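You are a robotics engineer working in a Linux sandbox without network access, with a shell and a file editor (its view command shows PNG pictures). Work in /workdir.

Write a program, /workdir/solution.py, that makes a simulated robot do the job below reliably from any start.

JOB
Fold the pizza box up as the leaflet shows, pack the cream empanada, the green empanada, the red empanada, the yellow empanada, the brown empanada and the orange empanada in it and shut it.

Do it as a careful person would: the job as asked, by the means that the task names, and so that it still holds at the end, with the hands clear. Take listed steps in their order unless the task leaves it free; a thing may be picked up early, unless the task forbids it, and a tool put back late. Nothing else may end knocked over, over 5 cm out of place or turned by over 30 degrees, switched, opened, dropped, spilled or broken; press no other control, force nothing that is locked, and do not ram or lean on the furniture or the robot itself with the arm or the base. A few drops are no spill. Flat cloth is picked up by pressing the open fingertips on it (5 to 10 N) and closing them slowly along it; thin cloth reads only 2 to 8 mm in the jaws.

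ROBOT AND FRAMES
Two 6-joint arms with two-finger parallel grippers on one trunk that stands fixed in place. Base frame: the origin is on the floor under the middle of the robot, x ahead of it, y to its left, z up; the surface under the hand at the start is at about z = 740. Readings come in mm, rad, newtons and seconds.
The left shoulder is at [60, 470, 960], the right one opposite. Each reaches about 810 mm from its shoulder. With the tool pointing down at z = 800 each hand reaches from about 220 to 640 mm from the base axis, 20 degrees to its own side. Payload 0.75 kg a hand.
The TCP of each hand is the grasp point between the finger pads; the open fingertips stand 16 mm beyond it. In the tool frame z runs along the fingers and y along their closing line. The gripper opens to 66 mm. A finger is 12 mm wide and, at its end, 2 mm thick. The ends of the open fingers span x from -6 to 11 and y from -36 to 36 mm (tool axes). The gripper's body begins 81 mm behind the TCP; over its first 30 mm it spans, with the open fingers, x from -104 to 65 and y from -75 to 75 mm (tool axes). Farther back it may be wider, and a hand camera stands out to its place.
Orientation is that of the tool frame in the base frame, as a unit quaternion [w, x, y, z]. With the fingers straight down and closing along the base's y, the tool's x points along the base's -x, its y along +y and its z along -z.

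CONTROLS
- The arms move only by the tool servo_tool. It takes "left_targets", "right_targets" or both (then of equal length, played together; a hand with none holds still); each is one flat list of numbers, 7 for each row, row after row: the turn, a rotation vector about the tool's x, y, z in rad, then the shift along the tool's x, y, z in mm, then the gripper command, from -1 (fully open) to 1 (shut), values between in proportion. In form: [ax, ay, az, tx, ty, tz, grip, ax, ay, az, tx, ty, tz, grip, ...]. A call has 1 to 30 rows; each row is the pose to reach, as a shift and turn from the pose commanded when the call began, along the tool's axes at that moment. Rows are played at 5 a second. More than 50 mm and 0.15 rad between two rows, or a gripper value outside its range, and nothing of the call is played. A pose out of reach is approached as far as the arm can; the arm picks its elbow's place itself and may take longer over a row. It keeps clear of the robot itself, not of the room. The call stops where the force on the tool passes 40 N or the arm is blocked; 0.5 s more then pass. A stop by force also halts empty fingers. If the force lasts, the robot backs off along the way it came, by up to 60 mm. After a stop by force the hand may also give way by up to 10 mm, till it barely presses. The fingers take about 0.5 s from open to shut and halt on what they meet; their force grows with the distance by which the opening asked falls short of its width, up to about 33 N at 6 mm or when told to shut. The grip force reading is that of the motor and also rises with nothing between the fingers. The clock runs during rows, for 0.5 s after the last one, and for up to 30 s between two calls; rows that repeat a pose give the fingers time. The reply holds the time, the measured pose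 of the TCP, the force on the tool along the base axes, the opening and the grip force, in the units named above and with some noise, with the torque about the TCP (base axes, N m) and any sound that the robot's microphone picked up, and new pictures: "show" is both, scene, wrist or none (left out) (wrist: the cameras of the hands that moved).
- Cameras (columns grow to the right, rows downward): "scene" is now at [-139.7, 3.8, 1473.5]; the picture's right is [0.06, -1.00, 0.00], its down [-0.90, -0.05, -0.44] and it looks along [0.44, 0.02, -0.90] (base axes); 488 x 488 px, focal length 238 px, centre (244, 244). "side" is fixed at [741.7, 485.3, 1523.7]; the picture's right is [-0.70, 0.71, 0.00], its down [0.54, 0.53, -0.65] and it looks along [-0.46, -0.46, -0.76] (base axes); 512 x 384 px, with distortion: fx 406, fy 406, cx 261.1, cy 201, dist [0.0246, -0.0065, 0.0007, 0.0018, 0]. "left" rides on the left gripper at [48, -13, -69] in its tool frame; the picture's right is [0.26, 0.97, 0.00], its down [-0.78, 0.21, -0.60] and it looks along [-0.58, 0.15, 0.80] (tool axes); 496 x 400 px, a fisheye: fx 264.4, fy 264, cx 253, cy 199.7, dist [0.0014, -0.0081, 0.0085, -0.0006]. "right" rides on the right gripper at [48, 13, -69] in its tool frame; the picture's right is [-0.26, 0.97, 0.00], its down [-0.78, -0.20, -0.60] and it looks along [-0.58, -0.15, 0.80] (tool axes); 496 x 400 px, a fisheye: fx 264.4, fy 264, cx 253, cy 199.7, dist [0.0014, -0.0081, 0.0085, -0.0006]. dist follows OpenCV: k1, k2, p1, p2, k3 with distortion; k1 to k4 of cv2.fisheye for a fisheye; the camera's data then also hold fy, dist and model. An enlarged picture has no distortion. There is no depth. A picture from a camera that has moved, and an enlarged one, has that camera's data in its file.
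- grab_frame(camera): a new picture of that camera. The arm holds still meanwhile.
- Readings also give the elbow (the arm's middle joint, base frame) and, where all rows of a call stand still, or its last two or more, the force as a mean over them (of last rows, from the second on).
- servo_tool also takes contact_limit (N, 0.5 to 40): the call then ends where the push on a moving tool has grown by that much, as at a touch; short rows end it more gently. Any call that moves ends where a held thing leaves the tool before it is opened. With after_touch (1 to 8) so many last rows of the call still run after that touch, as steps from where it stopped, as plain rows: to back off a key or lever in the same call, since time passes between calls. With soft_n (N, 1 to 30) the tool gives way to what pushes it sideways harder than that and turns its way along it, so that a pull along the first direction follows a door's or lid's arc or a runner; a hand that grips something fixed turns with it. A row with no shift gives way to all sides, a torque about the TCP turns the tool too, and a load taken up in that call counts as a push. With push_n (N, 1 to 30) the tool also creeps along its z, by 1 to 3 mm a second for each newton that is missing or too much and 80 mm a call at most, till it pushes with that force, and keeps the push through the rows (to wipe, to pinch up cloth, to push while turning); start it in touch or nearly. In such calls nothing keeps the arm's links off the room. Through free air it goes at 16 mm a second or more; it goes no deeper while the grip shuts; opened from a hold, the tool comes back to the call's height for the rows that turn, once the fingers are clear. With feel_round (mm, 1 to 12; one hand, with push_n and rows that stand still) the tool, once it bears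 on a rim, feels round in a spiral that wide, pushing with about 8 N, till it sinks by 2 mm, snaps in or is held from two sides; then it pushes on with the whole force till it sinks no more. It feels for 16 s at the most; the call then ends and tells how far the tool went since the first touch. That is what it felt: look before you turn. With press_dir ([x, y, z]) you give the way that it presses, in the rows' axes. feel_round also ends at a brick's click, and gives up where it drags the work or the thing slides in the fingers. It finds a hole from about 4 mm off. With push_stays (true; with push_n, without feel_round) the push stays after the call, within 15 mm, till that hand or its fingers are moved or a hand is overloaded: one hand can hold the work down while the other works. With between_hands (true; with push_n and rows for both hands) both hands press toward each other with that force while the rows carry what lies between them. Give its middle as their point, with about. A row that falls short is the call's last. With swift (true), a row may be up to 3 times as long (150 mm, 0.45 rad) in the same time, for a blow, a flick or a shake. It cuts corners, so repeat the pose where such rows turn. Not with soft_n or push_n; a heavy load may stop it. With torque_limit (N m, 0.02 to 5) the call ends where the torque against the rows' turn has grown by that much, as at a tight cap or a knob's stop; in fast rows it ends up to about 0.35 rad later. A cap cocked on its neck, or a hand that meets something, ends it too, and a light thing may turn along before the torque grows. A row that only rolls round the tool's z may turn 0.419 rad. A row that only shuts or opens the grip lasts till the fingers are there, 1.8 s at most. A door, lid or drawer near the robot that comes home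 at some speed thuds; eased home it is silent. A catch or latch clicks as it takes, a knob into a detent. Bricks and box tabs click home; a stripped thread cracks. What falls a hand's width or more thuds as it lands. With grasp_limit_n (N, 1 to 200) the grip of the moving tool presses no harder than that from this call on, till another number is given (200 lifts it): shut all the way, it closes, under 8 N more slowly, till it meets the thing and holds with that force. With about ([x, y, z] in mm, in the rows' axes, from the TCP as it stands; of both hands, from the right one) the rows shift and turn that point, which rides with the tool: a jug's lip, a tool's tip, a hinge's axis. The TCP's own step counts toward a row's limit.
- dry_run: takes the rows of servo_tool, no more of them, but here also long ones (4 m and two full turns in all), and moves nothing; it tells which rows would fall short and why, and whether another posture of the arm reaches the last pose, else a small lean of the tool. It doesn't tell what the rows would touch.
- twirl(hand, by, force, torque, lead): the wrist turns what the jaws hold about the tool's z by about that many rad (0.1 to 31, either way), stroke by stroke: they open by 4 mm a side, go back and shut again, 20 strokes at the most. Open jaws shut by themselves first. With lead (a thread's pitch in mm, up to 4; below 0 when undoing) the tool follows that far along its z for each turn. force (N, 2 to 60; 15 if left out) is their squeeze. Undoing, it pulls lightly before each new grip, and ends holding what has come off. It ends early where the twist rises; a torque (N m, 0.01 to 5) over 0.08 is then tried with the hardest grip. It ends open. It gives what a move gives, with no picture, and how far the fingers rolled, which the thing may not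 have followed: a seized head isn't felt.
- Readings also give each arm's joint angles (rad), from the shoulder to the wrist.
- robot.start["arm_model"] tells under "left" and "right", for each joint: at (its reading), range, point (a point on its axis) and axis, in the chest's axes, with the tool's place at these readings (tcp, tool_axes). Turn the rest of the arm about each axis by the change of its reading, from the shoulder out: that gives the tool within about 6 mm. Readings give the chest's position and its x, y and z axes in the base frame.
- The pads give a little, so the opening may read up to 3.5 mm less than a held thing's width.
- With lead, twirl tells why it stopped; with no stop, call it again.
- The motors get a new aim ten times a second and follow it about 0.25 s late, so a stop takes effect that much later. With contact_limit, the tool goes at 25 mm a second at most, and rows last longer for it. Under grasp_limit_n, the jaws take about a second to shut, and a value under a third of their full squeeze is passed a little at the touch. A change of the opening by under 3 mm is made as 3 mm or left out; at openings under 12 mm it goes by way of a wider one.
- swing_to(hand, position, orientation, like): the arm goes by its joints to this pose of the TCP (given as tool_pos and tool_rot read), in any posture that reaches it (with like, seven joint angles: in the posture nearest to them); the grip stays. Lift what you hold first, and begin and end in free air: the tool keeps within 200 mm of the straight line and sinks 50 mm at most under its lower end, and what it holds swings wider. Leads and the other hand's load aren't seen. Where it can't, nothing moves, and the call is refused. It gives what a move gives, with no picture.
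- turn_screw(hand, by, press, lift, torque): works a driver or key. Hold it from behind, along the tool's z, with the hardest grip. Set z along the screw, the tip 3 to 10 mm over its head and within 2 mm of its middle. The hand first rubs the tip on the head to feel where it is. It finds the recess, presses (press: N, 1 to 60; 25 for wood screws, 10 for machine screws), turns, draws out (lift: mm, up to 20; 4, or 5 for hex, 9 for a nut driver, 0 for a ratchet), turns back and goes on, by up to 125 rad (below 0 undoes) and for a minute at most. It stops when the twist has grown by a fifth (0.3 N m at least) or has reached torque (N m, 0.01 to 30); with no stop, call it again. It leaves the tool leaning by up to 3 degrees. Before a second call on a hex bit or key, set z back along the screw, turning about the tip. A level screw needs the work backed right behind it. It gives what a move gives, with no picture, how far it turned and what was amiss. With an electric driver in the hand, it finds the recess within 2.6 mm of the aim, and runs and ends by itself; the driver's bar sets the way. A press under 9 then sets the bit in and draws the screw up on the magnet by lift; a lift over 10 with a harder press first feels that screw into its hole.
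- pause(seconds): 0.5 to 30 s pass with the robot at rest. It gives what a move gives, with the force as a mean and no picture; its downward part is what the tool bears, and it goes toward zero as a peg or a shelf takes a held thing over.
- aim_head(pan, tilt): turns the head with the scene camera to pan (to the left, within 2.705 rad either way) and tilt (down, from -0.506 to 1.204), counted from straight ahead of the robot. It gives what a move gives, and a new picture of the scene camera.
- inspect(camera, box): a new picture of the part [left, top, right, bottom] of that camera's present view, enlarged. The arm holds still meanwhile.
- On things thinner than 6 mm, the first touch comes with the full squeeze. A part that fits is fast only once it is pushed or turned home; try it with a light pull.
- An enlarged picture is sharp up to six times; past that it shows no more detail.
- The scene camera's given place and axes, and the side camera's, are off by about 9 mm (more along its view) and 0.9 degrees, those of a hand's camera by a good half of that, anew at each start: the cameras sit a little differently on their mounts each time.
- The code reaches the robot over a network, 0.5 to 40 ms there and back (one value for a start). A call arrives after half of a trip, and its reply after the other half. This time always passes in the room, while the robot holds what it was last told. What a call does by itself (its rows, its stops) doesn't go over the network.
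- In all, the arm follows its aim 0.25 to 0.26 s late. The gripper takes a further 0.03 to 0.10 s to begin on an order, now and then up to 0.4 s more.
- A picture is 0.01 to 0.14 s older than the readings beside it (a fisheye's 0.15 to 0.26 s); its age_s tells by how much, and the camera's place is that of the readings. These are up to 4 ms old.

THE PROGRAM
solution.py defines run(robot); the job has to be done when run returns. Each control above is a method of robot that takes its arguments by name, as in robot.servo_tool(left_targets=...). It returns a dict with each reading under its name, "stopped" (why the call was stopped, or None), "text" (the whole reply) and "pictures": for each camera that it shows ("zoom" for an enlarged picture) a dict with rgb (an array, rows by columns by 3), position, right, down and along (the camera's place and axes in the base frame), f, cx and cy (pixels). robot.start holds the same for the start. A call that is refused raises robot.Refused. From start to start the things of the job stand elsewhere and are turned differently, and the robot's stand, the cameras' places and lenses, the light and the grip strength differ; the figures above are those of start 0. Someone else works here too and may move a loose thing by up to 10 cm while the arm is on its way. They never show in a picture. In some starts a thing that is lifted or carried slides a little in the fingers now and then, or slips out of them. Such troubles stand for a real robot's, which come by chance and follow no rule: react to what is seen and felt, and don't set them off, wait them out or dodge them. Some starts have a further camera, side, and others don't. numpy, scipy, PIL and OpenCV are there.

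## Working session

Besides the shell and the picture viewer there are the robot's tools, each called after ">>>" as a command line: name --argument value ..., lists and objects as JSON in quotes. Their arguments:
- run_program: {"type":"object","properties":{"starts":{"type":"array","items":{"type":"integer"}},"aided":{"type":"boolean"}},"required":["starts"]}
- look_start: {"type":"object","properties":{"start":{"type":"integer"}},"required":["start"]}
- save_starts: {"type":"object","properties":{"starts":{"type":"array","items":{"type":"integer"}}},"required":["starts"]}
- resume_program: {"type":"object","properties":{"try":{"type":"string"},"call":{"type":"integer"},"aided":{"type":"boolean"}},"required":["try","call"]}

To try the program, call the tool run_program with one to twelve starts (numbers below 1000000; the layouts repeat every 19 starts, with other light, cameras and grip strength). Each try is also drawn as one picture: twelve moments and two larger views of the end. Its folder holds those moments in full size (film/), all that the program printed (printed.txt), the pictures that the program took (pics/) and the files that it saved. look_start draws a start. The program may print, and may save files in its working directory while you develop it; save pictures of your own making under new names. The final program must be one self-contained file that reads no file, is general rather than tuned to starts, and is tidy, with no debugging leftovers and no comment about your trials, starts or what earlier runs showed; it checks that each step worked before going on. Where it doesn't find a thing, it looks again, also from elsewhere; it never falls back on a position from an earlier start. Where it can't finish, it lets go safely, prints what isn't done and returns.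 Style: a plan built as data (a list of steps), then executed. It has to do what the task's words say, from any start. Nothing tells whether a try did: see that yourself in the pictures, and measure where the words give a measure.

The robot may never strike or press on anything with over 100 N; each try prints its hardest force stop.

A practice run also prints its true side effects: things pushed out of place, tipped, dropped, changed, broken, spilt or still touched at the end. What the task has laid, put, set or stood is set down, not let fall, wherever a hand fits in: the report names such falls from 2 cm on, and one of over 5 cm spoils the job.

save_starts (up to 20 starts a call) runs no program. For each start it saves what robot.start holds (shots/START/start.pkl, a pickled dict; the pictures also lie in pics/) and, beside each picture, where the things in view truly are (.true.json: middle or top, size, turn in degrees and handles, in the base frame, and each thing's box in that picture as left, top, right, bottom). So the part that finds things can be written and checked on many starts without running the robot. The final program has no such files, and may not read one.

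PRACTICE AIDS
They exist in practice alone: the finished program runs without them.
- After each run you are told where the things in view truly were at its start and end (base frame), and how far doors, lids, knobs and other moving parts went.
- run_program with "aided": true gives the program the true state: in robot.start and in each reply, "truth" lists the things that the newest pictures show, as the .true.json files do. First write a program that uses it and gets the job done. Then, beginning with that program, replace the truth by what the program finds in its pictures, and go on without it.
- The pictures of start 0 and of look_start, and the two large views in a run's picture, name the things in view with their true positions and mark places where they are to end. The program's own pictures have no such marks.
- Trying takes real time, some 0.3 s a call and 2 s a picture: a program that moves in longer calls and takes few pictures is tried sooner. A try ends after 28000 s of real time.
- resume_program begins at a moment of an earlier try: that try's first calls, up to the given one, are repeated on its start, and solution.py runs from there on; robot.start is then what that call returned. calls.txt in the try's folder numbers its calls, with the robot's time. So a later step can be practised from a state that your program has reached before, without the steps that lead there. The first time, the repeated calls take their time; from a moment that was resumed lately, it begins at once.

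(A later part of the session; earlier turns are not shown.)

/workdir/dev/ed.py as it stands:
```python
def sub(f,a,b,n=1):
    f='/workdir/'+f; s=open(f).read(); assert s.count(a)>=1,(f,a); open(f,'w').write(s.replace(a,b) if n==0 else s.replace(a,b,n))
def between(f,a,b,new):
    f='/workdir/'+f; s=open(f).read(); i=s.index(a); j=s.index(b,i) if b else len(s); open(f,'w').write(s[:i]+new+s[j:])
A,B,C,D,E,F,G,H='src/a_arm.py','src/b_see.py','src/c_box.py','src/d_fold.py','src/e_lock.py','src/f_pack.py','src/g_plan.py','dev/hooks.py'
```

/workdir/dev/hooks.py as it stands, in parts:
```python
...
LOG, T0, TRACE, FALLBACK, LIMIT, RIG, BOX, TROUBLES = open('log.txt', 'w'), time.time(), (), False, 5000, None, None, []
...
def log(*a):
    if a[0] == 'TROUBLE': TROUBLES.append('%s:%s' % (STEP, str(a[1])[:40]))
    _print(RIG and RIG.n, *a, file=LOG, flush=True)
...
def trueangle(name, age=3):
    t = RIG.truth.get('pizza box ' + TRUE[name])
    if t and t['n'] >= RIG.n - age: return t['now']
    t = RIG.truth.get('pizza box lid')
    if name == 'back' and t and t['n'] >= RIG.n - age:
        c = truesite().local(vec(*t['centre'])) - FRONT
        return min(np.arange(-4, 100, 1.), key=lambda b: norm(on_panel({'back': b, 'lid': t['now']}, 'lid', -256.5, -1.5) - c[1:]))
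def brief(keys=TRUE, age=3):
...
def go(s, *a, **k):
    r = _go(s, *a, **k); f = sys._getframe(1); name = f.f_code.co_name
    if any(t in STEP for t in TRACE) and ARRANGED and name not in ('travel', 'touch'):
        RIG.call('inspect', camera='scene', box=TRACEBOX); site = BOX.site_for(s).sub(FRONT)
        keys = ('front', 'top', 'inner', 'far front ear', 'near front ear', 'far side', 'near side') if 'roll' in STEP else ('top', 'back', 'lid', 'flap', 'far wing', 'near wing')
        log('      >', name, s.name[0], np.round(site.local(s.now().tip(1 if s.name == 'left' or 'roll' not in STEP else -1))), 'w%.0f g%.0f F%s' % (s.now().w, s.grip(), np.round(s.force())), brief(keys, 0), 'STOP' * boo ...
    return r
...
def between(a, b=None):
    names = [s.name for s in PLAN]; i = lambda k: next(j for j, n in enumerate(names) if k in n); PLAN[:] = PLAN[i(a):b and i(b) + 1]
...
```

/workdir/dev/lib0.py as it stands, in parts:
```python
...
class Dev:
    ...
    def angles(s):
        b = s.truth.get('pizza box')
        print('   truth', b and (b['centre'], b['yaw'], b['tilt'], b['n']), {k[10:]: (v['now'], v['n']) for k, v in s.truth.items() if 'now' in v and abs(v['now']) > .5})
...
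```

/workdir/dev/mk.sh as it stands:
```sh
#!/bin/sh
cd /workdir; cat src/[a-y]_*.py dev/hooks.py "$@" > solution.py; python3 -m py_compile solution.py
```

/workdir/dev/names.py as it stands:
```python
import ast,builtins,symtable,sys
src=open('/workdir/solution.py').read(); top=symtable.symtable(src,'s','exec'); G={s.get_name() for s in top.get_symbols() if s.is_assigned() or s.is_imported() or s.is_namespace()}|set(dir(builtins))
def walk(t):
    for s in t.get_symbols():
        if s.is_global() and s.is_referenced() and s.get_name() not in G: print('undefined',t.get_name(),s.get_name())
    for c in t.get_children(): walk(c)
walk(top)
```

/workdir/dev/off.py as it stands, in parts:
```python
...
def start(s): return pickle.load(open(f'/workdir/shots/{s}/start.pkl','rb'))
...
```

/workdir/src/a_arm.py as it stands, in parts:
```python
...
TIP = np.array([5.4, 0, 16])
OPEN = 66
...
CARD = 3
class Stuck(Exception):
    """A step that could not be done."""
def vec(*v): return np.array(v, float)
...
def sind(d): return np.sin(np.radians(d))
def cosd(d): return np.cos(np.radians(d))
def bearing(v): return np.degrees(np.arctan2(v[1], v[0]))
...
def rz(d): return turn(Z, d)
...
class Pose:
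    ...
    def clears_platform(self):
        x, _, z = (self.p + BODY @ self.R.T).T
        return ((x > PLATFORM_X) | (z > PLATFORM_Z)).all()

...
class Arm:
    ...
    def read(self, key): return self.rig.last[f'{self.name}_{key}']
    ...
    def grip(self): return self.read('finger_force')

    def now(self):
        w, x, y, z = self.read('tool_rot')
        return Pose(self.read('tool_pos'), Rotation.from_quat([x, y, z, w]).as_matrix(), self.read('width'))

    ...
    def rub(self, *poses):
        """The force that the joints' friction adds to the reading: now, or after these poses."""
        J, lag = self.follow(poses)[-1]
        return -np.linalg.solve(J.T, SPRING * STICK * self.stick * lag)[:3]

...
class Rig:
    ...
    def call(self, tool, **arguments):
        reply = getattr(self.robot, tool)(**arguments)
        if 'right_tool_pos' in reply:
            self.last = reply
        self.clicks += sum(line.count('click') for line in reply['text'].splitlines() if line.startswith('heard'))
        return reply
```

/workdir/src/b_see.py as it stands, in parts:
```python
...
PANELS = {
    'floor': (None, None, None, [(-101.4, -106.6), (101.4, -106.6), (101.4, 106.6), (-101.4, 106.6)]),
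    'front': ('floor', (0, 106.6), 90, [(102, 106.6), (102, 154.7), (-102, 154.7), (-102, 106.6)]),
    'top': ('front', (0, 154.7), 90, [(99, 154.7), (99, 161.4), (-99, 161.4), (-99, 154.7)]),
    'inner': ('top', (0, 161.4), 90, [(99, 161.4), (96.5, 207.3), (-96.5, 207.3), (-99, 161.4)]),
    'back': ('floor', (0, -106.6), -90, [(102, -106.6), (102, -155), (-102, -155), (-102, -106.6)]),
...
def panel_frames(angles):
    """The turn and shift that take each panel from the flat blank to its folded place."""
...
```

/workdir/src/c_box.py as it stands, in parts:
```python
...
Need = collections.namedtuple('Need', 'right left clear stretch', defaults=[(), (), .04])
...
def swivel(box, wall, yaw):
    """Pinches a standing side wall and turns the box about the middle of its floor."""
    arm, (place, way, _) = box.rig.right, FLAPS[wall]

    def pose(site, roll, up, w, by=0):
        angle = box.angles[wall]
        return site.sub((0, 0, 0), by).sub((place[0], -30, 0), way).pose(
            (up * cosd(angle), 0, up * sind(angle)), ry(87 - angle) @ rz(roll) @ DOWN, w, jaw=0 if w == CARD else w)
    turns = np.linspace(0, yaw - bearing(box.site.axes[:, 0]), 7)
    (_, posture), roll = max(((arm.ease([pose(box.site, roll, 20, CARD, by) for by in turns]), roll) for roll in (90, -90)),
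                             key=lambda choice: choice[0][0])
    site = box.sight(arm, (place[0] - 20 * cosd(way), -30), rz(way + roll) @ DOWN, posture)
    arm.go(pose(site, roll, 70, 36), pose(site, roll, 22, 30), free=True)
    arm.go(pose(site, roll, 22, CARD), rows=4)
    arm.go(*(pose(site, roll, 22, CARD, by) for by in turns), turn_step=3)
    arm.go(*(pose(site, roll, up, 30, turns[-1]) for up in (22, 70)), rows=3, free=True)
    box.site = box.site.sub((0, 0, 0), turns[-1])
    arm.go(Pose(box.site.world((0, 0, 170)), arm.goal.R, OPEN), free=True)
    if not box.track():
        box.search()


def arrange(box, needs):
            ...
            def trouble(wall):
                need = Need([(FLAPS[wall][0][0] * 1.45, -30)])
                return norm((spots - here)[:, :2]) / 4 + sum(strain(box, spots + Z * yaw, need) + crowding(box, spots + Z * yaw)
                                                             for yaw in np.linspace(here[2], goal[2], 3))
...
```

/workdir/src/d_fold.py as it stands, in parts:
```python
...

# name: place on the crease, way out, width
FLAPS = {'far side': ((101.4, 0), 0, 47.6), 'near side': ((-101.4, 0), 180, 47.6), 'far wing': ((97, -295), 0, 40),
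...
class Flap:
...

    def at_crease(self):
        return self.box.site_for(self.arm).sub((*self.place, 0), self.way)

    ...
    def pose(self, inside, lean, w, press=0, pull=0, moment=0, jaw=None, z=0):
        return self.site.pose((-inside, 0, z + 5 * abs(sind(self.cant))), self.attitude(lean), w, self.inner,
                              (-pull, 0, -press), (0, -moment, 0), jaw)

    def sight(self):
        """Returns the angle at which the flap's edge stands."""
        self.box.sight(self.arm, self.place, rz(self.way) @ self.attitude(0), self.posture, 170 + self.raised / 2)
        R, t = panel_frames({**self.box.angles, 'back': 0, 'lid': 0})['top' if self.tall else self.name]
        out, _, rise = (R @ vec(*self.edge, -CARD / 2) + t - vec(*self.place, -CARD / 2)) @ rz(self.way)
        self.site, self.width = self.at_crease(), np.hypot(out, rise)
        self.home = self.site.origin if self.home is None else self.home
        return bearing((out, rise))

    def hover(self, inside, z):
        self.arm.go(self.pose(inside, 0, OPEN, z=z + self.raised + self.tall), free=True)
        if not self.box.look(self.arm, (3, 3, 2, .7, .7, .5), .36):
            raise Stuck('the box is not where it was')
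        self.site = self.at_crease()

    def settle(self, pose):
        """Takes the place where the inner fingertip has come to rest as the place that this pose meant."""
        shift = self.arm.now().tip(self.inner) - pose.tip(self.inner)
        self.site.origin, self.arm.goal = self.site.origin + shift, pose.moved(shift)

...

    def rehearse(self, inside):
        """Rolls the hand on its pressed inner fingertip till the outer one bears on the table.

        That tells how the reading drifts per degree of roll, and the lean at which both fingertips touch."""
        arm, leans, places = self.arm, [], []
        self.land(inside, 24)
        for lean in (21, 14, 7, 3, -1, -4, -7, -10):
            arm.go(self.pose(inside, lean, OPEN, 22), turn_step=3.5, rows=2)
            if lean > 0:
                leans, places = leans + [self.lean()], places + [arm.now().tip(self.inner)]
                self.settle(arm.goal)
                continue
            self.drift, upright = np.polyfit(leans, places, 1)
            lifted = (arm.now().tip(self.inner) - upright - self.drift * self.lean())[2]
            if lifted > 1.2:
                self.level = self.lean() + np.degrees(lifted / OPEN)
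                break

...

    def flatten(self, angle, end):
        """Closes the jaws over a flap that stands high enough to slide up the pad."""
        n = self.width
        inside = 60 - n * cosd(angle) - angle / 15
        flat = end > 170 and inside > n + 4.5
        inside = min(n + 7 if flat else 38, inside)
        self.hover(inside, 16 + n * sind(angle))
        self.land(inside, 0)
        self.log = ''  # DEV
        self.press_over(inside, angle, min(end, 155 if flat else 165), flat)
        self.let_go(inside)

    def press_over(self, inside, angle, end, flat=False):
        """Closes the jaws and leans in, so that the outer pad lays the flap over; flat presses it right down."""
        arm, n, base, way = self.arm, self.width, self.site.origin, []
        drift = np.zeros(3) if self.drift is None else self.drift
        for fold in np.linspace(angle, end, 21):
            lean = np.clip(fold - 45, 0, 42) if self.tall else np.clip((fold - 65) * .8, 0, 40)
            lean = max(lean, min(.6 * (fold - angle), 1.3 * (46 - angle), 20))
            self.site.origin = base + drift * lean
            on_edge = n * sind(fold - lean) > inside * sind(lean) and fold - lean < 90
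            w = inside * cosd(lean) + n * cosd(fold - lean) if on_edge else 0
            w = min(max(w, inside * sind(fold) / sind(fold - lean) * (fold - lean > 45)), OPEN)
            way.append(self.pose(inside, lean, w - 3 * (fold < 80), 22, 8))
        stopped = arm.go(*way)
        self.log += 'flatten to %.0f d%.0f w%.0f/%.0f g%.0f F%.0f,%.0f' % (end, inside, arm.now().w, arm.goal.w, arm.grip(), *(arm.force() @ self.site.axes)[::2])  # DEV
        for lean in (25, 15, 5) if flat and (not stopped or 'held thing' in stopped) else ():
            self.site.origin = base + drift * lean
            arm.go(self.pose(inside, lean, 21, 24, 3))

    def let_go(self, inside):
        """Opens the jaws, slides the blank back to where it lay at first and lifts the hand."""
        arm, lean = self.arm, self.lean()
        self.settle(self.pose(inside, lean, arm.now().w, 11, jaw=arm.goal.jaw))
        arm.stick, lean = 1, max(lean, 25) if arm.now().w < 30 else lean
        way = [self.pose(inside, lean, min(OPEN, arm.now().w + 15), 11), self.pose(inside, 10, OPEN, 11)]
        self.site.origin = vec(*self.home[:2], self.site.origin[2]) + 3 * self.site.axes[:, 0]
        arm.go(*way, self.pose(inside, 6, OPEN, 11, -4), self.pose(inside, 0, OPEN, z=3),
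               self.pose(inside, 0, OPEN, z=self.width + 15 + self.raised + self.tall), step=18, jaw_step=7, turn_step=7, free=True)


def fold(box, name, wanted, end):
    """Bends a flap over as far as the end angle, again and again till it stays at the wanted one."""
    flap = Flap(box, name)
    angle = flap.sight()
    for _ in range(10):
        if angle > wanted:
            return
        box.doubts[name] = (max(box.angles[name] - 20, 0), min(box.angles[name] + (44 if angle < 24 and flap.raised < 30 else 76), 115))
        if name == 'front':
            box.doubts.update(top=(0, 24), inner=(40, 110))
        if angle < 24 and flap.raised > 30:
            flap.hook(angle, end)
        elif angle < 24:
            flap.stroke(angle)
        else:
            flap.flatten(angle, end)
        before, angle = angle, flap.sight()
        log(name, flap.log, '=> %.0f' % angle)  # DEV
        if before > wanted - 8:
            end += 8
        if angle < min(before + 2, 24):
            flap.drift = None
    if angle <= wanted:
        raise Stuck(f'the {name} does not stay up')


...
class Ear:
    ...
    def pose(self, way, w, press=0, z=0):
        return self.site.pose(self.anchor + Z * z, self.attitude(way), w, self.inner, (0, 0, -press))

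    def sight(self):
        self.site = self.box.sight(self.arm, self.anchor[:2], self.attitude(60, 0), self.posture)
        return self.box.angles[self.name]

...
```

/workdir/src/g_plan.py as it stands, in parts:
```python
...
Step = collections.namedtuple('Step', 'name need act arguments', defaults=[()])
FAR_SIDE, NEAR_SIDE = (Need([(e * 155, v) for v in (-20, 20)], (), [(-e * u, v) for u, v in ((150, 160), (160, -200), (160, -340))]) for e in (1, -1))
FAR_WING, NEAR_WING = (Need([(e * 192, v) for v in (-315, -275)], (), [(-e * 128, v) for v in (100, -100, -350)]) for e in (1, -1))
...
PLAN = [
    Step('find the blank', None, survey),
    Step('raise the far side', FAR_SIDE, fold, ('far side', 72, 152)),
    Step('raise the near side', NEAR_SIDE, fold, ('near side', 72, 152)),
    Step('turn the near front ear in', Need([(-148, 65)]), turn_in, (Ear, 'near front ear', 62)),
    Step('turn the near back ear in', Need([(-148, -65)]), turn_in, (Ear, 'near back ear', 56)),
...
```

```bash
cd /workdir && cp -r src old/src3 && python3 - <<'E'
exec(open('dev/ed.py').read())
between(D,"# name: place on the crease","    def at_crease",'''# name: the crease, the panel whose edge the finger works on, and a point of that edge
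FLAPS = {'flap': ('flap', 'flap', (0, -398)), 'inner': ('top', 'inner', (0, 207.3)), 'front': ('front', 'top', (0, 161.4))}
for _side, _e in (('far ', 1), ('near ', -1)):
    for _name, _crease, _panel, _u, _v in (('side', 'side', 'side', 149, 0), ('wing', 'wing', 'wing', 137, -295),
                                           ('back ear', 'back ear', 'back ear', 128, -158), ('corner', 'side', 'back ear', 148, -138)):
        FLAPS[_side + _name] = (_side + _crease, _side + _panel, (_u * _e, _v))


class Flap:
    """Folds with one hand: one fingertip holds the card down inside the crease, the other works on the flap's edge."""

    def __init__(self, box, name):
        self.box, self.arm, self.name = box, box.rig.right, name
        self.crease, self.panel, self.edge = FLAPS[name]
        self.way, self.raised, self.tall = PANELS[self.crease][2], 0, 35 * (name == 'front')
        self.locate()
        self.home, choices = None, []
        for self.inner, self.cant in itertools.product((1, -1), (9, -9, 20, -20)):
            poses = [self.pose(0, lean, 46) for lean in range(-10, 47, 7)]
            ease, posture = self.arm.ease(poses)
            choices.append((min(ease, .35) + .01 * ease - .003 * abs(self.cant) - .2 * (not poses[0].clears_platform()),
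                            self.inner, self.cant, posture))
        ease, self.inner, self.cant, self.posture = max(choices, key=first)
        if ease < -.3:
            raise Stuck(f'the {name} is out of reach')

    def locate(self):
        """Finds the place on the crease that lies across from the edge's point; returns the angle at which that point stands."""
        (R, t), way = panel_frames(self.box.angles)[self.panel], rz(self.way)
        edge = R @ vec(*self.edge, -CARD / 2) + t
        out, _, rise = (edge - vec(*PANELS[self.crease][1], -CARD / 2)) @ way
        self.place, self.width = (edge - out * way[:, 0])[:2], np.hypot(out, rise)
        self.site = self.at_crease()
        return bearing((out, rise))

''')
between(D,"        R, t = panel_frames({**self.box.angles, 'back': 0","    def hover",'''        angle = self.locate()
        self.home = self.box.site.origin if self.home is None else self.home
        return angle

''')
between(D,"    def rehearse","    def flatten",'''    def share(self):
        """The part of the hand's push that the inner fingertip bears."""
        force, moment = self.arm.force() @ self.site.axes, self.arm.read('moment') @ self.site.axes
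        return .5 + (1000 * moment[1] + TIP[2] * force[0]) / max(force[2], 10) / self.arm.now().w

    def catch(self, inside):
        """Slides the outer fingertip over the table till it pushes the blank, then sets the inner one down; returns the lean."""
        arm = self.arm

        def sliding(out, lean=-10, z=0, press=0, pull=0):
            return self.pose(inside - out, lean, OPEN, press, pull, -press * OPEN / 1000, z=z - CARD - OPEN * sind(lean))
        arm.go(sliding(9, z=7), free=True)
        arm.stick = .5
        for z in range(0, -18, -3):
            arm.go(sliding(9, z=z, press=8), step=5)
            if arm.force()[2] > 6:
                break
        self.site.origin[2] += arm.now().p[2] - sliding(9).p[2]
        arm.go(sliding(9, press=7, pull=5), sliding(-6, press=7, pull=5), step=4)
        self.settle(sliding(-6, press=7))
        lean = -3
        arm.go(sliding(-6, -5, press=14), self.pose(inside + 6, lean, OPEN, 26, moment=-.8), rows=2)
        self.log = 'c'  # DEV
        for _ in range(4):
            self.log += ' %.1f:%.2f' % (lean, self.share())  # DEV
            if .55 < self.share() < .85:
                break
            lean += np.clip(5 * (.7 - self.share()), -3, 3)
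            arm.go(self.pose(inside + 6, lean, OPEN, 28, moment=-.8), rows=2)
        self.settle(self.pose(inside, lean, OPEN, 28, moment=-.8))
        return lean

    def stroke(self, angle):
        """Pinches the flap's edge and rolls the hand inward, so that the edge is carried up on the pad."""
        arm, n = self.arm, self.width
        rise, inside = n * sind(angle), OPEN - n * cosd(angle)

        def span(roll):
            return inside * cosd(roll) + np.sqrt(max(n * n - (rise + inside * sind(roll)) ** 2, 1)) - 2 * sind(roll)

        def rolled(roll):
            return self.pose(inside, level + roll, span(roll) + slack, press, pull, min(.6, roll / 6 - .8), jaw)
        self.hover(inside - 9, 25 + rise)
        level = self.catch(inside)
        press, pull, done, slack, jaw = 28, 0, 0, -1, OPEN - 5
        arm.go(rolled(0), rows=4, grasp_limit_n=10)
        self.log += ' w%.0f g%.0f F%.0f,%.0f' % (arm.now().w, arm.grip(), *(arm.force() @ self.site.axes)[::2])  # DEV
        for roll in (3, 6, 10, 14, 18, 23, 29, 36, 44):
            force = (arm.force() - arm.rub() + arm.rub(rolled(done), rolled(roll))) @ self.site.axes
            press += np.clip(31 - force[2], -8, 8 if done < 5 else 3)
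            pull += np.clip(min(10, 2 * roll) - force[0], -5, 4)
            slack, jaw = arm.now().w - span(done), span(roll) - inside - 12
            stopped = arm.go(*map(rolled, np.linspace(done + .3, roll, 3)), jaw_step=70, grasp_limit_n=min(CAP, 8 + roll))
            self.log += ' |%.0f w%.0f g%.0f F%.0f,%.0f%s' % (roll, arm.now().w - span(roll), arm.grip(), *(arm.force() @ self.site.axes)[::2], peek(self))  # DEV
            if stopped or arm.grip() < 3:
                break
            done = roll
        self.let_go(inside)

''')
sub(D,"        drift = np.zeros(3) if self.drift is None else self.drift\n","        drift = .15 * self.site.axes[:, 0]\n")
sub(D,"stopped = arm.go(*way)","stopped = arm.go(*way, grasp_limit_n=200)")
sub(D,"self.site.origin = vec(*self.home[:2], self.site.origin[2]) + 3 * self.site.axes[:, 0]",
 "self.site.origin = vec(*(self.at_crease().origin + self.home - self.box.site.origin)[:2], self.site.origin[2]) + 3 * self.site.axes[:, 0]")
between(D,"def fold(box","\n\n# -----",'''def fold(box, name, wanted, end=0):
    """Bends a flap over as far as the end angle, again and again till it stays at the wanted one."""
    flap = Flap(box, name)
    angle = flap.sight()
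    for _ in range(STROKES):
        if (box.angles[flap.crease] if 'corner' in name else angle) > wanted:
            return
        low = angle < 24 or not end
        for crease in {flap.crease, flap.panel}:
            box.doubts[crease] = (max(box.angles[crease] - 20, 0), min(box.angles[crease] + (44 if low else 76), 115))
        if name == 'front':
            box.doubts.update(top=(0, 24), inner=(40, 110))
        if 'side' in name and not low:
            box.doubts[name.replace('side', 'back ear')] = (0, 70)
        if low:
            flap.stroke(angle)
        else:
            flap.flatten(angle, end)
        before, angle = angle, flap.sight()
        log(name, flap.log, '=> %.0f' % angle, brief())  # DEV
        if before > wanted - 8 and end:
            end += 8
    if (box.angles[flap.crease] if 'corner' in name else angle) <= wanted:
        raise Stuck(f'the {name} does not stay up')
''')
sub(C,"arm, (place, way, _) = box.rig.right, FLAPS[wall]","arm, (_, place, way, _) = box.rig.right, PANELS[wall]")
sub(C,"FLAPS[wall][0][0] * 1.45","PANELS[wall][1][0] * 1.45")
E
cat > dev/u3.py <<'E'
FALLBACK=True; LIMIT=1000; STROKES=2; CAP=15
def peek(fl):
    RIG.call('grab_frame',camera='right'); return ' A'+'/'.join('%.0f'%(trueangle(n,0) or 0) for n in dict.fromkeys((fl.crease,fl.panel)))
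def tryfold(box,*a):
    try: fold(box,*a)
    except Stuck as e: log('TROUBLE',e)
def setup(robot):
    global CAP,STROKES
    n=int(re.findall(r'start(\d+)',os.getcwd())[-1]); CAP={22:12,23:15,25:18}.get(n,12)
    if n in (22,23,25):
        PLAN[1:]=[Step(k,need,tryfold,(k,8)) for k,need in (('far side',FAR_SIDE),('far wing',FAR_WING),('flap',Need([(-60,-405),(70,-405)])),('near side',NEAR_SIDE))]
    else:
        STROKES=4
        PLAN[1:]=[Step(a[0],Need([(155,-135),(128,-175),(155,0)]),tryfold,a) for a in (('far back ear',26),('far corner',10),('far side',72,152))]
E
sh dev/mk.sh dev/u3.py && python3 dev/names.py; grep -n "_go = \|def setup" dev/hooks.py | head
```

```text
119:def setup(robot): pass
```

>>> run_program --starts '[22,23,25,32]' --aided true

```text
start 22: the program ran to its end; ended at 282 s after 245 calls; force stops 1, the hardest at 44 N; side effects: none; picture: runs/115_start22/film.png
truly, at the start (base frame, mm): pizza box middle [418.0, -178.0, 742.0], turned -171.0 degrees; empanada middle [518.0, 296.0, 754.0], turned -158.0 degrees; pizza box inside top [418.0, -180.0, 743.0], turned -171.0 degrees; empanada middle [612.0, 326.0, 754.0], turned -168.0 degrees; empanada middle [542.0, 221.0, 754.0], turned -165.0 degrees; empanada middle [636.0, 252.0, 754.0], turned -155.0 degrees; empanada middle [566.0, 147.0, 754.0], turned -157.0 degrees; empanada middle [660.0, 177.0, 754.0], turned -166.0 degrees; pizza box right front ear middle [274.0, -66.0, 742.0], turned to -0.0 degrees (shut 90.0, open 0.0); pizza box front wall middle [399.0, -49.0, 742.0], turned to -0.0 degrees (shut 90.0, open 0.0); pizza box wall top middle [395.0, -22.0, 742.0], turned to 0.0 degrees (shut 90.0, open 0.0); pizza box right side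 middle [294.0, -197.0, 742.0], turned to -0.0 degrees (shut 90.0, open 0.0); pizza box inner wall middle [390.0, 5.0, 742.0], turned to 0.0 degrees (shut 90.0, open 0.0); pizza box left front ear middle [522.0, -29.0, 742.0], turned to -0.0 degrees (shut 90.0, open 0.0); pizza box left side middle [542.0, -160.0, 742.0], turned to -0.0 degrees (shut 90.0, open 0.0); pizza box right back ear middle [314.0, -326.0, 742.0], turned to -0.0 degrees (shut 90.0, open 0.0)
truly, at the end (base frame, mm): pizza box middle [435.0, -193.0, 742.0], turned -178.0 degrees; empanada middle [518.0, 296.0, 754.0], turned -158.0 degrees; pizza box inside top [436.0, -195.0, 743.0], turned -178.0 degrees; empanada middle [612.0, 326.0, 754.0], turned -168.0 degrees; empanada middle [542.0, 221.0, 754.0], turned -165.0 degrees; empanada middle [636.0, 252.0, 754.0], turned -155.0 degrees; empanada middle [566.0, 147.0, 754.0], turned -157.0 degrees; empanada middle [660.0, 177.0, 754.0], turned -166.0 degrees; pizza box lid flap middle [447.0, -570.0, 744.0], turned to 6.2 degrees (shut 90.0, open 0.0); pizza box right lid wing middle [328.0, -456.0, 742.0], turned to 0.1 degrees (shut 90.0, open 0.0); pizza box lid middle [443.0, -449.0, 741.0], turned to 0.0 degrees (shut 90.0, open 0.0); pizza box right back ear middle [314.0, -327.0, 742.0], turned to 0.1 degrees (shut 90.0, open 0.0); baking sheet middle [588.0, 238.0, 744.0], turned -162.0 degrees; pizza box left lid wing middle [559.0, -449.0, 742.0], turned to 0.2 degrees (shut 90.0, open 0.0); pizza box back wall middle [440.0, -324.0, 741.0], turned to -0.0 degrees (shut 90.0, open 0.0)
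truly, parts that move: pizza box right front ear turns from 90 (shut) to 0 (open) degrees: -0 at the start, -0 to -0 on the way, 0 at the end; pizza box front wall turns from 90 (shut) to 0 (open) degrees: -0 at the start, -0 to 0.1 on the way, 0 at the end; pizza box wall top turns from 90 (shut) to 0 (open) degrees: 0 at the start, 0 to 0 on the way, 0 at the end; pizza box right side turns from 90 (shut) to 0 (open) degrees: -0 at the start, -0 to 0.1 on the way, 0.1 at the end; pizza box inner wall turns from 90 (shut) to 0 (open) degrees: 0 at the start, 0 to 0 on the way, 0 at the end; pizza box left front ear turns from 90 (shut) to 0 (open) degrees: -0 at the start, -0 to -0 on the way, 0 at the end; pizza box left side turns from 90 (shut) to 0 (open) degrees: -0 at the start, -0 to 0.6 on the way, 0.6 at the end; pizza box right back ear turns from 90 (shut) to 0 (open) degrees: -0 at the start, -0 to 0.1 on the way, 0.1 at the end
4 troubles

start 23: the program ran to its end; ended at 194 s after 172 calls; force stops 0; side effects: none; picture: runs/115_start23/film.png
truly, at the start (base frame, mm): pizza box middle [359.0, -200.0, 741.0], turned 179.0 degrees; empanada middle [427.0, 194.0, 754.0], turned -91.0 degrees; pizza box inside top [359.0, -201.0, 743.0], turned 179.0 degrees; empanada middle [436.0, 292.0, 754.0], turned -101.0 degrees; empanada middle [505.0, 187.0, 754.0], turned -98.0 degrees; empanada middle [514.0, 285.0, 754.0], turned -88.0 degrees; empanada middle [582.0, 179.0, 754.0], turned -90.0 degrees; empanada middle [592.0, 278.0, 754.0], turned -99.0 degrees; pizza box right front ear middle [234.0, -66.0, 741.0], turned to -0.0 degrees (shut 90.0, open 0.0); pizza box wall top middle [360.0, -42.0, 741.0], turned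 to 0.0 degrees (shut 90.0, open 0.0); pizza box inner wall middle [360.0, -15.0, 741.0], turned to 0.0 degrees (shut 90.0, open 0.0); pizza box front wall middle [360.0, -69.0, 741.0], turned to -0.0 degrees (shut 90.0, open 0.0); baking sheet middle [508.0, 236.0, 744.0], turned -95.0 degrees; pizza box right side middle [233.0, -199.0, 741.0], turned to 0.0 degrees (shut 90.0, open 0.0); pizza box left front ear middle [485.0, -69.0, 741.0], turned to -0.0 degrees (shut 90.0, open 0.0); pizza box left side middle [484.0, -201.0, 741.0], turned to 0.0 degrees (shut 90.0, open 0.0)
truly, at the end (base frame, mm): pizza box middle [395.0, -185.0, 742.0], turned 178.0 degrees; empanada middle [427.0, 194.0, 754.0], turned -91.0 degrees; pizza box inside top [395.0, -186.0, 743.0], turned 178.0 degrees; empanada middle [436.0, 292.0, 754.0], turned -101.0 degrees; empanada middle [505.0, 187.0, 754.0], turned -98.0 degrees; empanada middle [514.0, 285.0, 754.0], turned -88.0 degrees; empanada middle [582.0, 179.0, 754.0], turned -90.0 degrees; empanada middle [592.0, 278.0, 754.0], turned -99.0 degrees; pizza box lid flap middle [380.0, -560.0, 749.0], turned to 21.0 degrees (shut 90.0, open 0.0); pizza box right lid wing middle [269.0, -439.0, 742.0], turned to 0.1 degrees (shut 90.0, open 0.0); pizza box lid middle [385.0, -441.0, 741.0], turned to 0.0 degrees (shut 90.0, open 0.0); baking sheet middle [508.0, 236.0, 744.0], turned -95.0 degrees; pizza box left lid wing middle [501.0, -449.0, 742.0], turned to 0.1 degrees (shut 90.0, open 0.0); pizza box right back ear middle [265.0, -310.0, 742.0], turned to 0.1 degrees (shut 90.0, open 0.0); pizza box back wall middle [390.0, -315.0, 741.0], turned to -0.0 degrees (shut 90.0, open 0.0)
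truly, parts that move: pizza box right front ear turns from 90 (shut) to 0 (open) degrees: -0 at the start, -0 to -0 on the way, 0 at the end; pizza box wall top turns from 90 (shut) to 0 (open) degrees: 0 at the start, 0 to 0 on the way, 0 at the end; pizza box inner wall turns from 90 (shut) to 0 (open) degrees: 0 at the start, 0 to 0 on the way, 0 at the end; pizza box front wall turns from 90 (shut) to 0 (open) degrees: -0 at the start, -0 to -0 on the way, 0 at the end; pizza box right side turns from 90 (shut) to 0 (open) degrees: 0 at the start, 0 to 0.2 on the way, 0.2 at the end; pizza box left front ear turns from 90 (shut) to 0 (open) degrees: -0 at the start, -0 to -0 on the way, -0 at the end; pizza box left side turns from 90 (shut) to 0 (open) degrees: 0 at the start, 0 to 0 on the way, 0 at the end; pizza box lid flap turns from 90 (shut) to 0 (open) degrees: 0 at the start, 0 to 47.6 on the way, 21 at the end
3 troubles

start 25: the program ran to its end; ended at 316 s after 284 calls; force stops 2, the hardest at 48 N; side effects: none; picture: runs/115_start25/film.png
truly, at the start (base frame, mm): pizza box middle [321.0, -353.0, 741.0], turned -152.0 degrees; empanada middle [517.0, 99.0, 754.0], turned 46.0 degrees; pizza box inside top [322.0, -355.0, 743.0], turned -152.0 degrees; empanada middle [444.0, 34.0, 754.0], turned 36.0 degrees; empanada middle [466.0, 158.0, 754.0], turned 39.0 degrees; empanada middle [392.0, 92.0, 754.0], turned 49.0 degrees; empanada middle [414.0, 216.0, 754.0], turned 47.0 degrees; empanada middle [340.0, 150.0, 754.0], turned 38.0 degrees; pizza box left front ear middle [369.0, -177.0, 741.0], turned to -0.0 degrees (shut 90.0, open 0.0); baking sheet middle [430.0, 124.0, 744.0], turned 42.0 degrees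; pizza box front wall middle [260.0, -238.0, 741.0], turned to -0.0 degrees (shut 90.0, open 0.0); pizza box left side middle [432.0, -294.0, 741.0], turned to 0.0 degrees (shut 90.0, open 0.0); pizza box wall top middle [247.0, -214.0, 741.0], turned to 0.0 degrees (shut 90.0, open 0.0); pizza box inner wall middle [234.0, -191.0, 741.0], turned to 0.0 degrees (shut 90.0, open 0.0); pizza box right front ear middle [148.0, -296.0, 741.0], turned to -0.0 degrees (shut 90.0, open 0.0); pizza box left back ear middle [494.0, -409.0, 741.0], turned to 0.0 degrees (shut 90.0, open 0.0)
truly, at the end (base frame, mm): pizza box middle [446.0, -473.0, 742.0], turned -159.0 degrees; empanada middle [517.0, 99.0, 754.0], turned 46.0 degrees; pizza box inside top [447.0, -475.0, 743.0], turned -159.0 degrees; empanada middle [444.0, 34.0, 754.0], turned 36.0 degrees; empanada middle [466.0, 158.0, 754.0], turned 39.0 degrees; empanada middle [392.0, 92.0, 754.0], turned 49.0 degrees; empanada middle [414.0, 216.0, 754.0], turned 47.0 degrees; empanada middle [340.0, 150.0, 754.0], turned 38.0 degrees; pizza box right back ear middle [376.0, -640.0, 742.0], turned to 0.1 degrees (shut 90.0, open 0.0); right succulent trough middle [485.0, 535.0, 798.0], turned -90.0 degrees; pizza box right side middle [329.0, -518.0, 742.0], turned to 0.5 degrees (shut 90.0, open 0.0); pizza box right lid wing middle [431.0, -757.0, 742.0], turned to 0.1 degrees (shut 90.0, open 0.0); pizza box back wall middle [493.0, -595.0, 741.0], turned to -0.0 degrees (shut 90.0, open 0.0); pizza box right front ear middle [281.0, -395.0, 742.0], turned to 0.0 degrees (shut 90.0, open 0.0); pizza box lid middle [538.0, -712.0, 741.0], turned to -0.0 degrees (shut 90.0, open 0.0); baking sheet middle [430.0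, 124.0, 744.0], turned 42.0 degrees
truly, parts that move: pizza box left front ear turns from 90 (shut) to 0 (open) degrees: -0 at the start, -0 to -0 on the way, 0 at the end; pizza box front wall turns from 90 (shut) to 0 (open) degrees: -0 at the start, -0 to -0 on the way, 0 at the end; pizza box left side turns from 90 (shut) to 0 (open) degrees: 0 at the start, 0 to 7.1 on the way, 0.3 at the end; pizza box wall top turns from 90 (shut) to 0 (open) degrees: 0 at the start, 0 to 0 on the way, 0 at the end; pizza box inner wall turns from 90 (shut) to 0 (open) degrees: 0 at the start, 0 to 0 on the way, -0 at the end; pizza box right front ear turns from 90 (shut) to 0 (open) degrees: -0 at the start, -0 to -0 on the way, 0 at the end; pizza box left back ear turns from 90 (shut) to 0 (open) degrees: 0 at the start, 0 to 0.1 on the way, 0.1 at the end; pizza box right lid wing turns from 90 (shut) to 0 (open) degrees: 0 at the start, 0 to 0.1 on the way, 0.1 at the end
2 troubles

start 32: the program ran to its end; ended at 170 s after 160 calls; force stops 0; side effects: none; picture: runs/115_start32/film.png
truly, at the start (base frame, mm): pizza box middle [342.0, -364.0, 741.0], turned 163.0 degrees; empanada middle [469.0, 148.0, 754.0], turned 176.0 degrees; pizza box inside top [342.0, -365.0, 743.0], turned 163.0 degrees; empanada middle [566.0, 135.0, 754.0], turned 166.0 degrees; empanada middle [458.0, 71.0, 754.0], turned 169.0 degrees; empanada middle [556.0, 57.0, 754.0], turned 179.0 degrees; empanada middle [447.0, -6.0, 754.0], turned 177.0 degrees; empanada middle [545.0, -20.0, 754.0], turned 168.0 degrees; pizza box leaflet middle [618.0, -408.0, 873.0], turned -97.0 degrees; pizza box left side middle [462.0, -400.0, 741.0], turned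 to 0.0 degrees (shut 90.0, open 0.0); pizza box left front ear middle [500.0, -273.0, 741.0], turned to -0.0 degrees (shut 90.0, open 0.0); baking sheet middle [507.0, 66.0, 744.0], turned 172.0 degrees; pizza box front wall middle [380.0, -238.0, 741.0], turned to -0.0 degrees (shut 90.0, open 0.0); pizza box wall top middle [388.0, -212.0, 741.0], turned to 0.0 degrees (shut 90.0, open 0.0); pizza box left back ear middle [425.0, -524.0, 741.0], turned to 0.0 degrees (shut 90.0, open 0.0); pizza box inner wall middle [395.0, -186.0, 741.0], turned to 0.0 degrees (shut 90.0, open 0.0)
truly, at the end (base frame, mm): pizza box middle [359.0, -297.0, 743.0], turned 164.0 degrees; empanada middle [469.0, 148.0, 754.0], turned 176.0 degrees; pizza box inside top [359.0, -298.0, 744.0], turned 164.0 degrees; empanada middle [566.0, 135.0, 754.0], turned 166.0 degrees; empanada middle [458.0, 71.0, 754.0], turned 169.0 degrees; empanada middle [556.0, 57.0, 754.0], turned 179.0 degrees; empanada middle [447.0, -6.0, 754.0], turned 177.0 degrees; empanada middle [545.0, -20.0, 754.0], turned 168.0 degrees; pizza box lid flap middle [253.0, -659.0, 742.0], turned to 0.9 degrees (shut 90.0, open 0.0); pizza box lid middle [287.0, -543.0, 744.0], turned to -4.9 degrees (shut 90.0, open 0.0); pizza box left lid wing middle [397.0, -578.0, 744.0], turned to 0.0 degrees (shut 90.0, open 0.0); right succulent trough middle [485.0, 535.0, 798.0], turned -90.0 degrees; pizza box right lid wing middle [175.0, -513.0, 745.0], turned to 1.2 degrees (shut 90.0, open 0.0); pizza box left back ear middle [444.0, -451.0, 761.0], turned to 38.0 degrees (shut 90.0, open 0.0); pizza box back wall middle [322.0, -422.0, 746.0], turned to 2.7 degrees (shut 90.0, open 0.0); pizza box right back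 ear middle [202.0, -386.0, 745.0], turned to 0.7 degrees (shut 90.0, open 0.0)
truly, parts that move: pizza box left side turns from 90 (shut) to 0 (open) degrees: 0 at the start, -24.3 to 57.1 on the way, 0.4 at the end; pizza box left front ear turns from 90 (shut) to 0 (open) degrees: -0 at the start, -0 to -0 on the way, -0 at the end; pizza box front wall turns from 90 (shut) to 0 (open) degrees: -0 at the start, -0 to 0.1 on the way, 0.1 at the end; pizza box wall top turns from 90 (shut) to 0 (open) degrees: 0 at the start, 0 to 0 on the way, 0 at the end; pizza box left back ear turns from 90 (shut) to 0 (open) degrees: 0 at the start, -0.1 to 79.8 on the way, 38 at the end; pizza box inner wall turns from 90 (shut) to 0 (open) degrees: 0 at the start, 0 to 0 on the way, 0 at the end; pizza box lid turns from 90 (shut) to 0 (open) degrees: 0 at the start, -4.9 to 0 on the way, -4.9 at the end; pizza box left lid wing turns from 90 (shut) to 0 (open) degrees: 0 at the start, 0 to 0 on the way, 0 at the end
2 troubles
```

```bash
cd /workdir && for s in 22 23 25 32; do echo == $s; grep -E "=>|TROUBLE|  !" runs/115_start$s/log.txt | cut -c1-330; done
```

```text
== 22
54 far side c -3.0:0.09 0.0:1.09 -1.9:0.95 -3.2:-0.06 w65 g9 F3,21 |3 w-12 g1 F2,33 A0 => 2 [372 -199 4 t0]
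73 far side c -3.0:0.08 0.0:1.12 -2.1:0.96 -3.4:-0.06 w65 g9 F5,21 |3 w-8 g0 F3,29 A1 => 3 [371 -198 5 t0]
73 TROUBLE the far side does not stay up
96    ! stopped in row 3 (right hand): the force on the tool passed its limit at 44 N (the readings are from after the stop); the commanded pose is now the me
102 far wing c -3.0:0.08 0.0:1.19 -2.5:-0.04 0.5:1.11 w65 g9 F4,21 |3 w-1 g9 F1,25 A5 |6 w-1 g10 F6,30 A10 |10 w-17 g0 F-1,5 A0 => 1 [368 -197 3 t0]
126 far wing c -3.0:0.06 0.0:1.10 -2.0:0.25 0.3:1.08 w65 g8 F2,25 |3 w-1 g10 F-2,29 A4 |6 w-1 g10 F2,29 A9 |10 w-13 g0 F-2,38 A0 => 2 [371 -197 3 t0]
126 TROUBLE the far wing does not stay up
152 flap c -3.0:1.17 -5.3:-0.04 -2.3:1.07 -4.2:0.09 w65 g9 F1,17 |3 w-16 g0 F1,24 A0 => 1 [370 -195 3 t0]
181 flap c -3.0:0.43 -1.7:1.06 -3.5:0.17 -0.8:1.04 w64 g10 F1,21 |3 w-2 g9 F2,27 A5 |6 w-2 g10 F6,29 A10 |10 w-2 g10 F10,32 A17 |14 w-2 g10 F11,30 A23 |18 w-26 g0 F1,23 A6 => 5 [370 -196 3 t0] flap=6
181 TROUBLE the flap does not stay up
222 near side c -3.0:0.07 0.0:1.03 -1.7:1.00 -3.2:-0.04 w63 g2 F-1,19 |3 w-20 g1 F-1,23 A0 => 0 [434 -192 3 t0] flap=6'
242 near side c -3.0:0.06 0.0:1.02 -1.6:1.00 -3.1:-0.05 w63 g2 F-1,19 |3 w-18 g1 F-1,22 A0 => 0 [435 -193 2 t0] flap=6'
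242 TROUBLE the near side does not stay up
== 23
23 TROUBLE the box is not where it was
49 far wing c -3.0:0.59 w65 g9 F3,22 |3 w-1 g9 F7,30 A5 |6 w-1 g12 F8,32 A9 |10 w-7 g0 F6,33 A0 => 1 [359 -202 -1 t0]
68 far wing c -3.0:0.13 -0.1:1.06 -1.9:0.90 -2.9:-0.05 w62 g4 F2,21 |3 w-19 g0 F0,34 A0 => 1 [360 -203 -1 t0]
68 TROUBLE the far wing does not stay up
110 flap c -3.0:1.09 -5.0:-0.03 -2.0:1.08 -3.9:0.99 w62 g0 F1,22 |3 w-9 g10 F6,22 A3 |6 w-9 g13 F11,31 A7 |10 w-9 g15 F12,33 A13 |14 w-9 g14 F10,28 A18 |18 w-8 g16 F8,27 A23 |23 w-8 g13 F11,30 A30 |29 w-7 g14 F10,33 A38 |36 w-7 g14 F11,33 A48 |44 w-38 g0 F0,20 A21 => 21 [360 -192 -1 t0] flap=21
147 near side c -3.0:0.04 0.0:1.04 -1.7:0.99 -3.2:-0.02 w64 g9 F0,23 |3 w-19 g1 F-1,22 A0 => 0 [391 -186 -2 t0] flap=21'
153    ! right hand out of reach, approached as far as the arm can: row 1 (row 1: the arm would meet the robot's body; short by 3.0 mm and 0.0 rad)
154    ! right hand out of reach, approached as far as the arm can: row 2 (row 2: the arm would meet the robot's body; short by 7.0 mm and 0.0 rad)
155    ! right hand out of reach, approached as far as the arm can: row 2 (row 2: the arm would meet the robot's body; short by 5.0 mm and 0.0 rad)
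169 near side c -3.0:0.05 0.0:1.03 -1.7:0.97 -3.0:-0.08 w62 g0 F3,36 |3 w-16 g0 F4,27 A0 => 0 [395 -185 -2 t0] flap=21'
169 TROUBLE the near side does not stay up
== 25
38    ! stopped in row 3 (right hand): the force on the tool passed its limit at 48 N (the readings are from after the stop); the commanded pose is now the me
44 far side c -3.0:0.07 0.0:1.13 -2.1:0.03 0.9:1.11 w65 g9 F1,22 |3 w-1 g10 F-2,27 A4 |6 w-1 g12 F1,32 A7 |10 w-30 g1 F-2,7 A0 => 1 [324 -356 30 t0]
67 far side c -3.0:0.06 0.0:1.15 -2.3:-0.00 0.7:1.08 w65 g11 F2,25 |3 w-1 g10 F-3,29 A4 |6 w-12 g4 F-7,36 A0 |10 w-30 g0 F-1,26 A0 => 1 [323 -353 30 t0]
67 TROUBLE the far side does not stay up
98    ! stopped in row 3 (right hand): the force on the tool passed its limit at 46 N (the readings are from after the stop); the commanded pose is now the me
104 far wing c -3.0:0.74 w65 g10 F4,19 |3 w-1 g10 F8,26 A4 |6 w-1 g12 F10,29 A9 |10 w-38 g0 F-0,4 A0 => 1 [288 -356 28 t0]
132 far wing c -3.0:0.20 -0.5:1.08 -2.4:0.92 -3.5:-0.02 w64 g10 F5,19 |3 w-2 g10 F7,24 A5 |6 w-2 g12 F10,33 A9 |10 w-2 g14 F10,31 A15 |14 w-2 g15 F10,31 A22 |18 w-39 g0 F1,27 A5 => 11 [289 -355 28 t0] fw=5
162 flap c -3.0:0.05 0.0:1.10 -2.0:0.56 w65 g10 F3,25 |3 w-1 g10 F-3,27 A5 |6 w-1 g12 F1,31 A10 |10 w-1 g14 F5,31 A16 |14 w-1 g15 F11,29 A22 |18 w-38 g0 F-5,36 A6 => 5 [291 -354 28 t0] fw=5 flap=6
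197 flap c -3.0:0.01 0.0:1.08 -1.9:0.88 -2.8:-0.10 w65 g11 F3,21 |3 w-1 g10 F6,30 A11 |6 w-2 g12 F10,29 A16 |10 w-1 g14 F9,31 A22 |14 w-1 g14 F11,30 A29 |18 w-3 g13 F15,27 A35 |23 w-12 g11 F13,22 A37 |29 w-21 g12 F13,22 A34 |36 w-18 g15 F14,32 A40 |44 w-14 g15 F10,35 A48 => 17 [277 -333 28 t0] fw=5 flap=18
253 near side c -3.0:0.07 0.0:1.07 -1.9:1.00 -3.4:-0.14 w62 g0 F-1,18 |3 w-14 g0 F2,23 A0 => 1 [448 -474 20 t0] fw=5' flap=18'
281 near side c -3.0:0.06 0.0:1.14 -2.2:0.16 0.5:1.16 w63 g1 F0,15 |3 w-5 g9 F0,26 A4 |6 w-5 g13 F4,32 A7 |10 w-5 g15 F10,33 A12 |14 w-5 g13 F9,33 A16 |18 w-29 g0 F1,22 A0 => 1 [446 -473 21 t0] fw=5' flap=18'
281 TROUBLE the near side does not stay up
== 32
40 far back ear c -3.0:0.08 0.0:0.85 -0.8:0.06 2.2:1.09 w61 g3 F-2,17 |3 w-18 g0 F1,22 A0 => 1 [343 -368 -17 t0]
71    ! stopped in row 3 (right hand): the held thing left the tool; the commanded pose is now the measured one
77 far back ear c -3.0:0.07 0.0:1.07 -1.9:1.04 -3.6:-0.02 w65 g12 F-1,21 |3 w-2 g11 F4,25 A3 |6 w-1 g10 F9,28 A6 |10 w-2 g10 F9,30 A10 |14 w-2 g12 F11,35 A15 |18 w-1 g10 F10,35 A20 |23 w-1 g12 F8,31 A26 |29 w-1 g10 F11,33 A32 |36 w-2 g10 F11,36 A40 |44 w-3 g9 F9,34 A48 => 20 [335 -355 -13 t0] fbe=21
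113 far back ear c -3.0:0.05 0.0:1.10 -2.0:0.97 -3.4:-0.02 w65 g9 F1,21 |3 w-1 g9 F4,25 A26 |6 w-1 g11 F9,28 A29 |10 w-1 g11 F8,33 A36 |14 w-2 g11 F11,33 A41 |18 w-2 g11 F10,31 A46 |23 w-3 g12 F11,34 A53 |29 w-3 g10 F11,34 A61 |36 w-4 g11 F9,36 A70 |44 w-4 g10 F10,36 A80 => 35 [344 -361 -13 t0] fbe=35
153 TROUBLE the box is not where it was
157 TROUBLE the box is not where it was
```

```bash
cd /workdir && sed -n '/^113/,$p' runs/115_start32/log.txt | cut -c1-140 | tail -n +4; python3 dev/m.py 115_start32 6 300 116-153
```

```text
113 STEP far corner  sim 118 real 208 [344 -361 -13 t0] fbe=35
113 arranged [ 341.6 -363.7  -12.8] strain 0.0 crowd 0.0
116    track 0.68  [ 342. -364.] -13 err [-2.3 -2.8] 0.4
118    look right 0.60  [3.7 0.7 4.4] [-2.4  0.1 -1.3]
121    look right 0.56  [4.7 0.9 3.5] [-1.9  0.2 -0.8]
151    track 0.16 WEAK [ 342. -364.] -13 err [48.7 67.2] -13.6
153    look right 0.10 WEAK [4.7 0.9 3.5] [-1.9  0.2 -0.8]
153 TROUBLE the box is not where it was
153 STEP far side  sim 163 real 292 [293 -431 1 t35] fs=-24 fbe=37
153 arranged [ 341.7 -363.8  -12.6] strain 0.0 crowd 0.0
155    track 0.23 WEAK [ 342. -364.] -13 err [ 30.7 -59.8] -12.6
157    look right 0.07 WEAK [4.7 0.9 3.5] [-1.9  0.2 -0.8]
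157 TROUBLE the box is not where it was
160 END sim 170 real 305 [359 -297 -16 t1] back=3 lid=-5 fbe=38
/workdir/runs/115_start32 14
```

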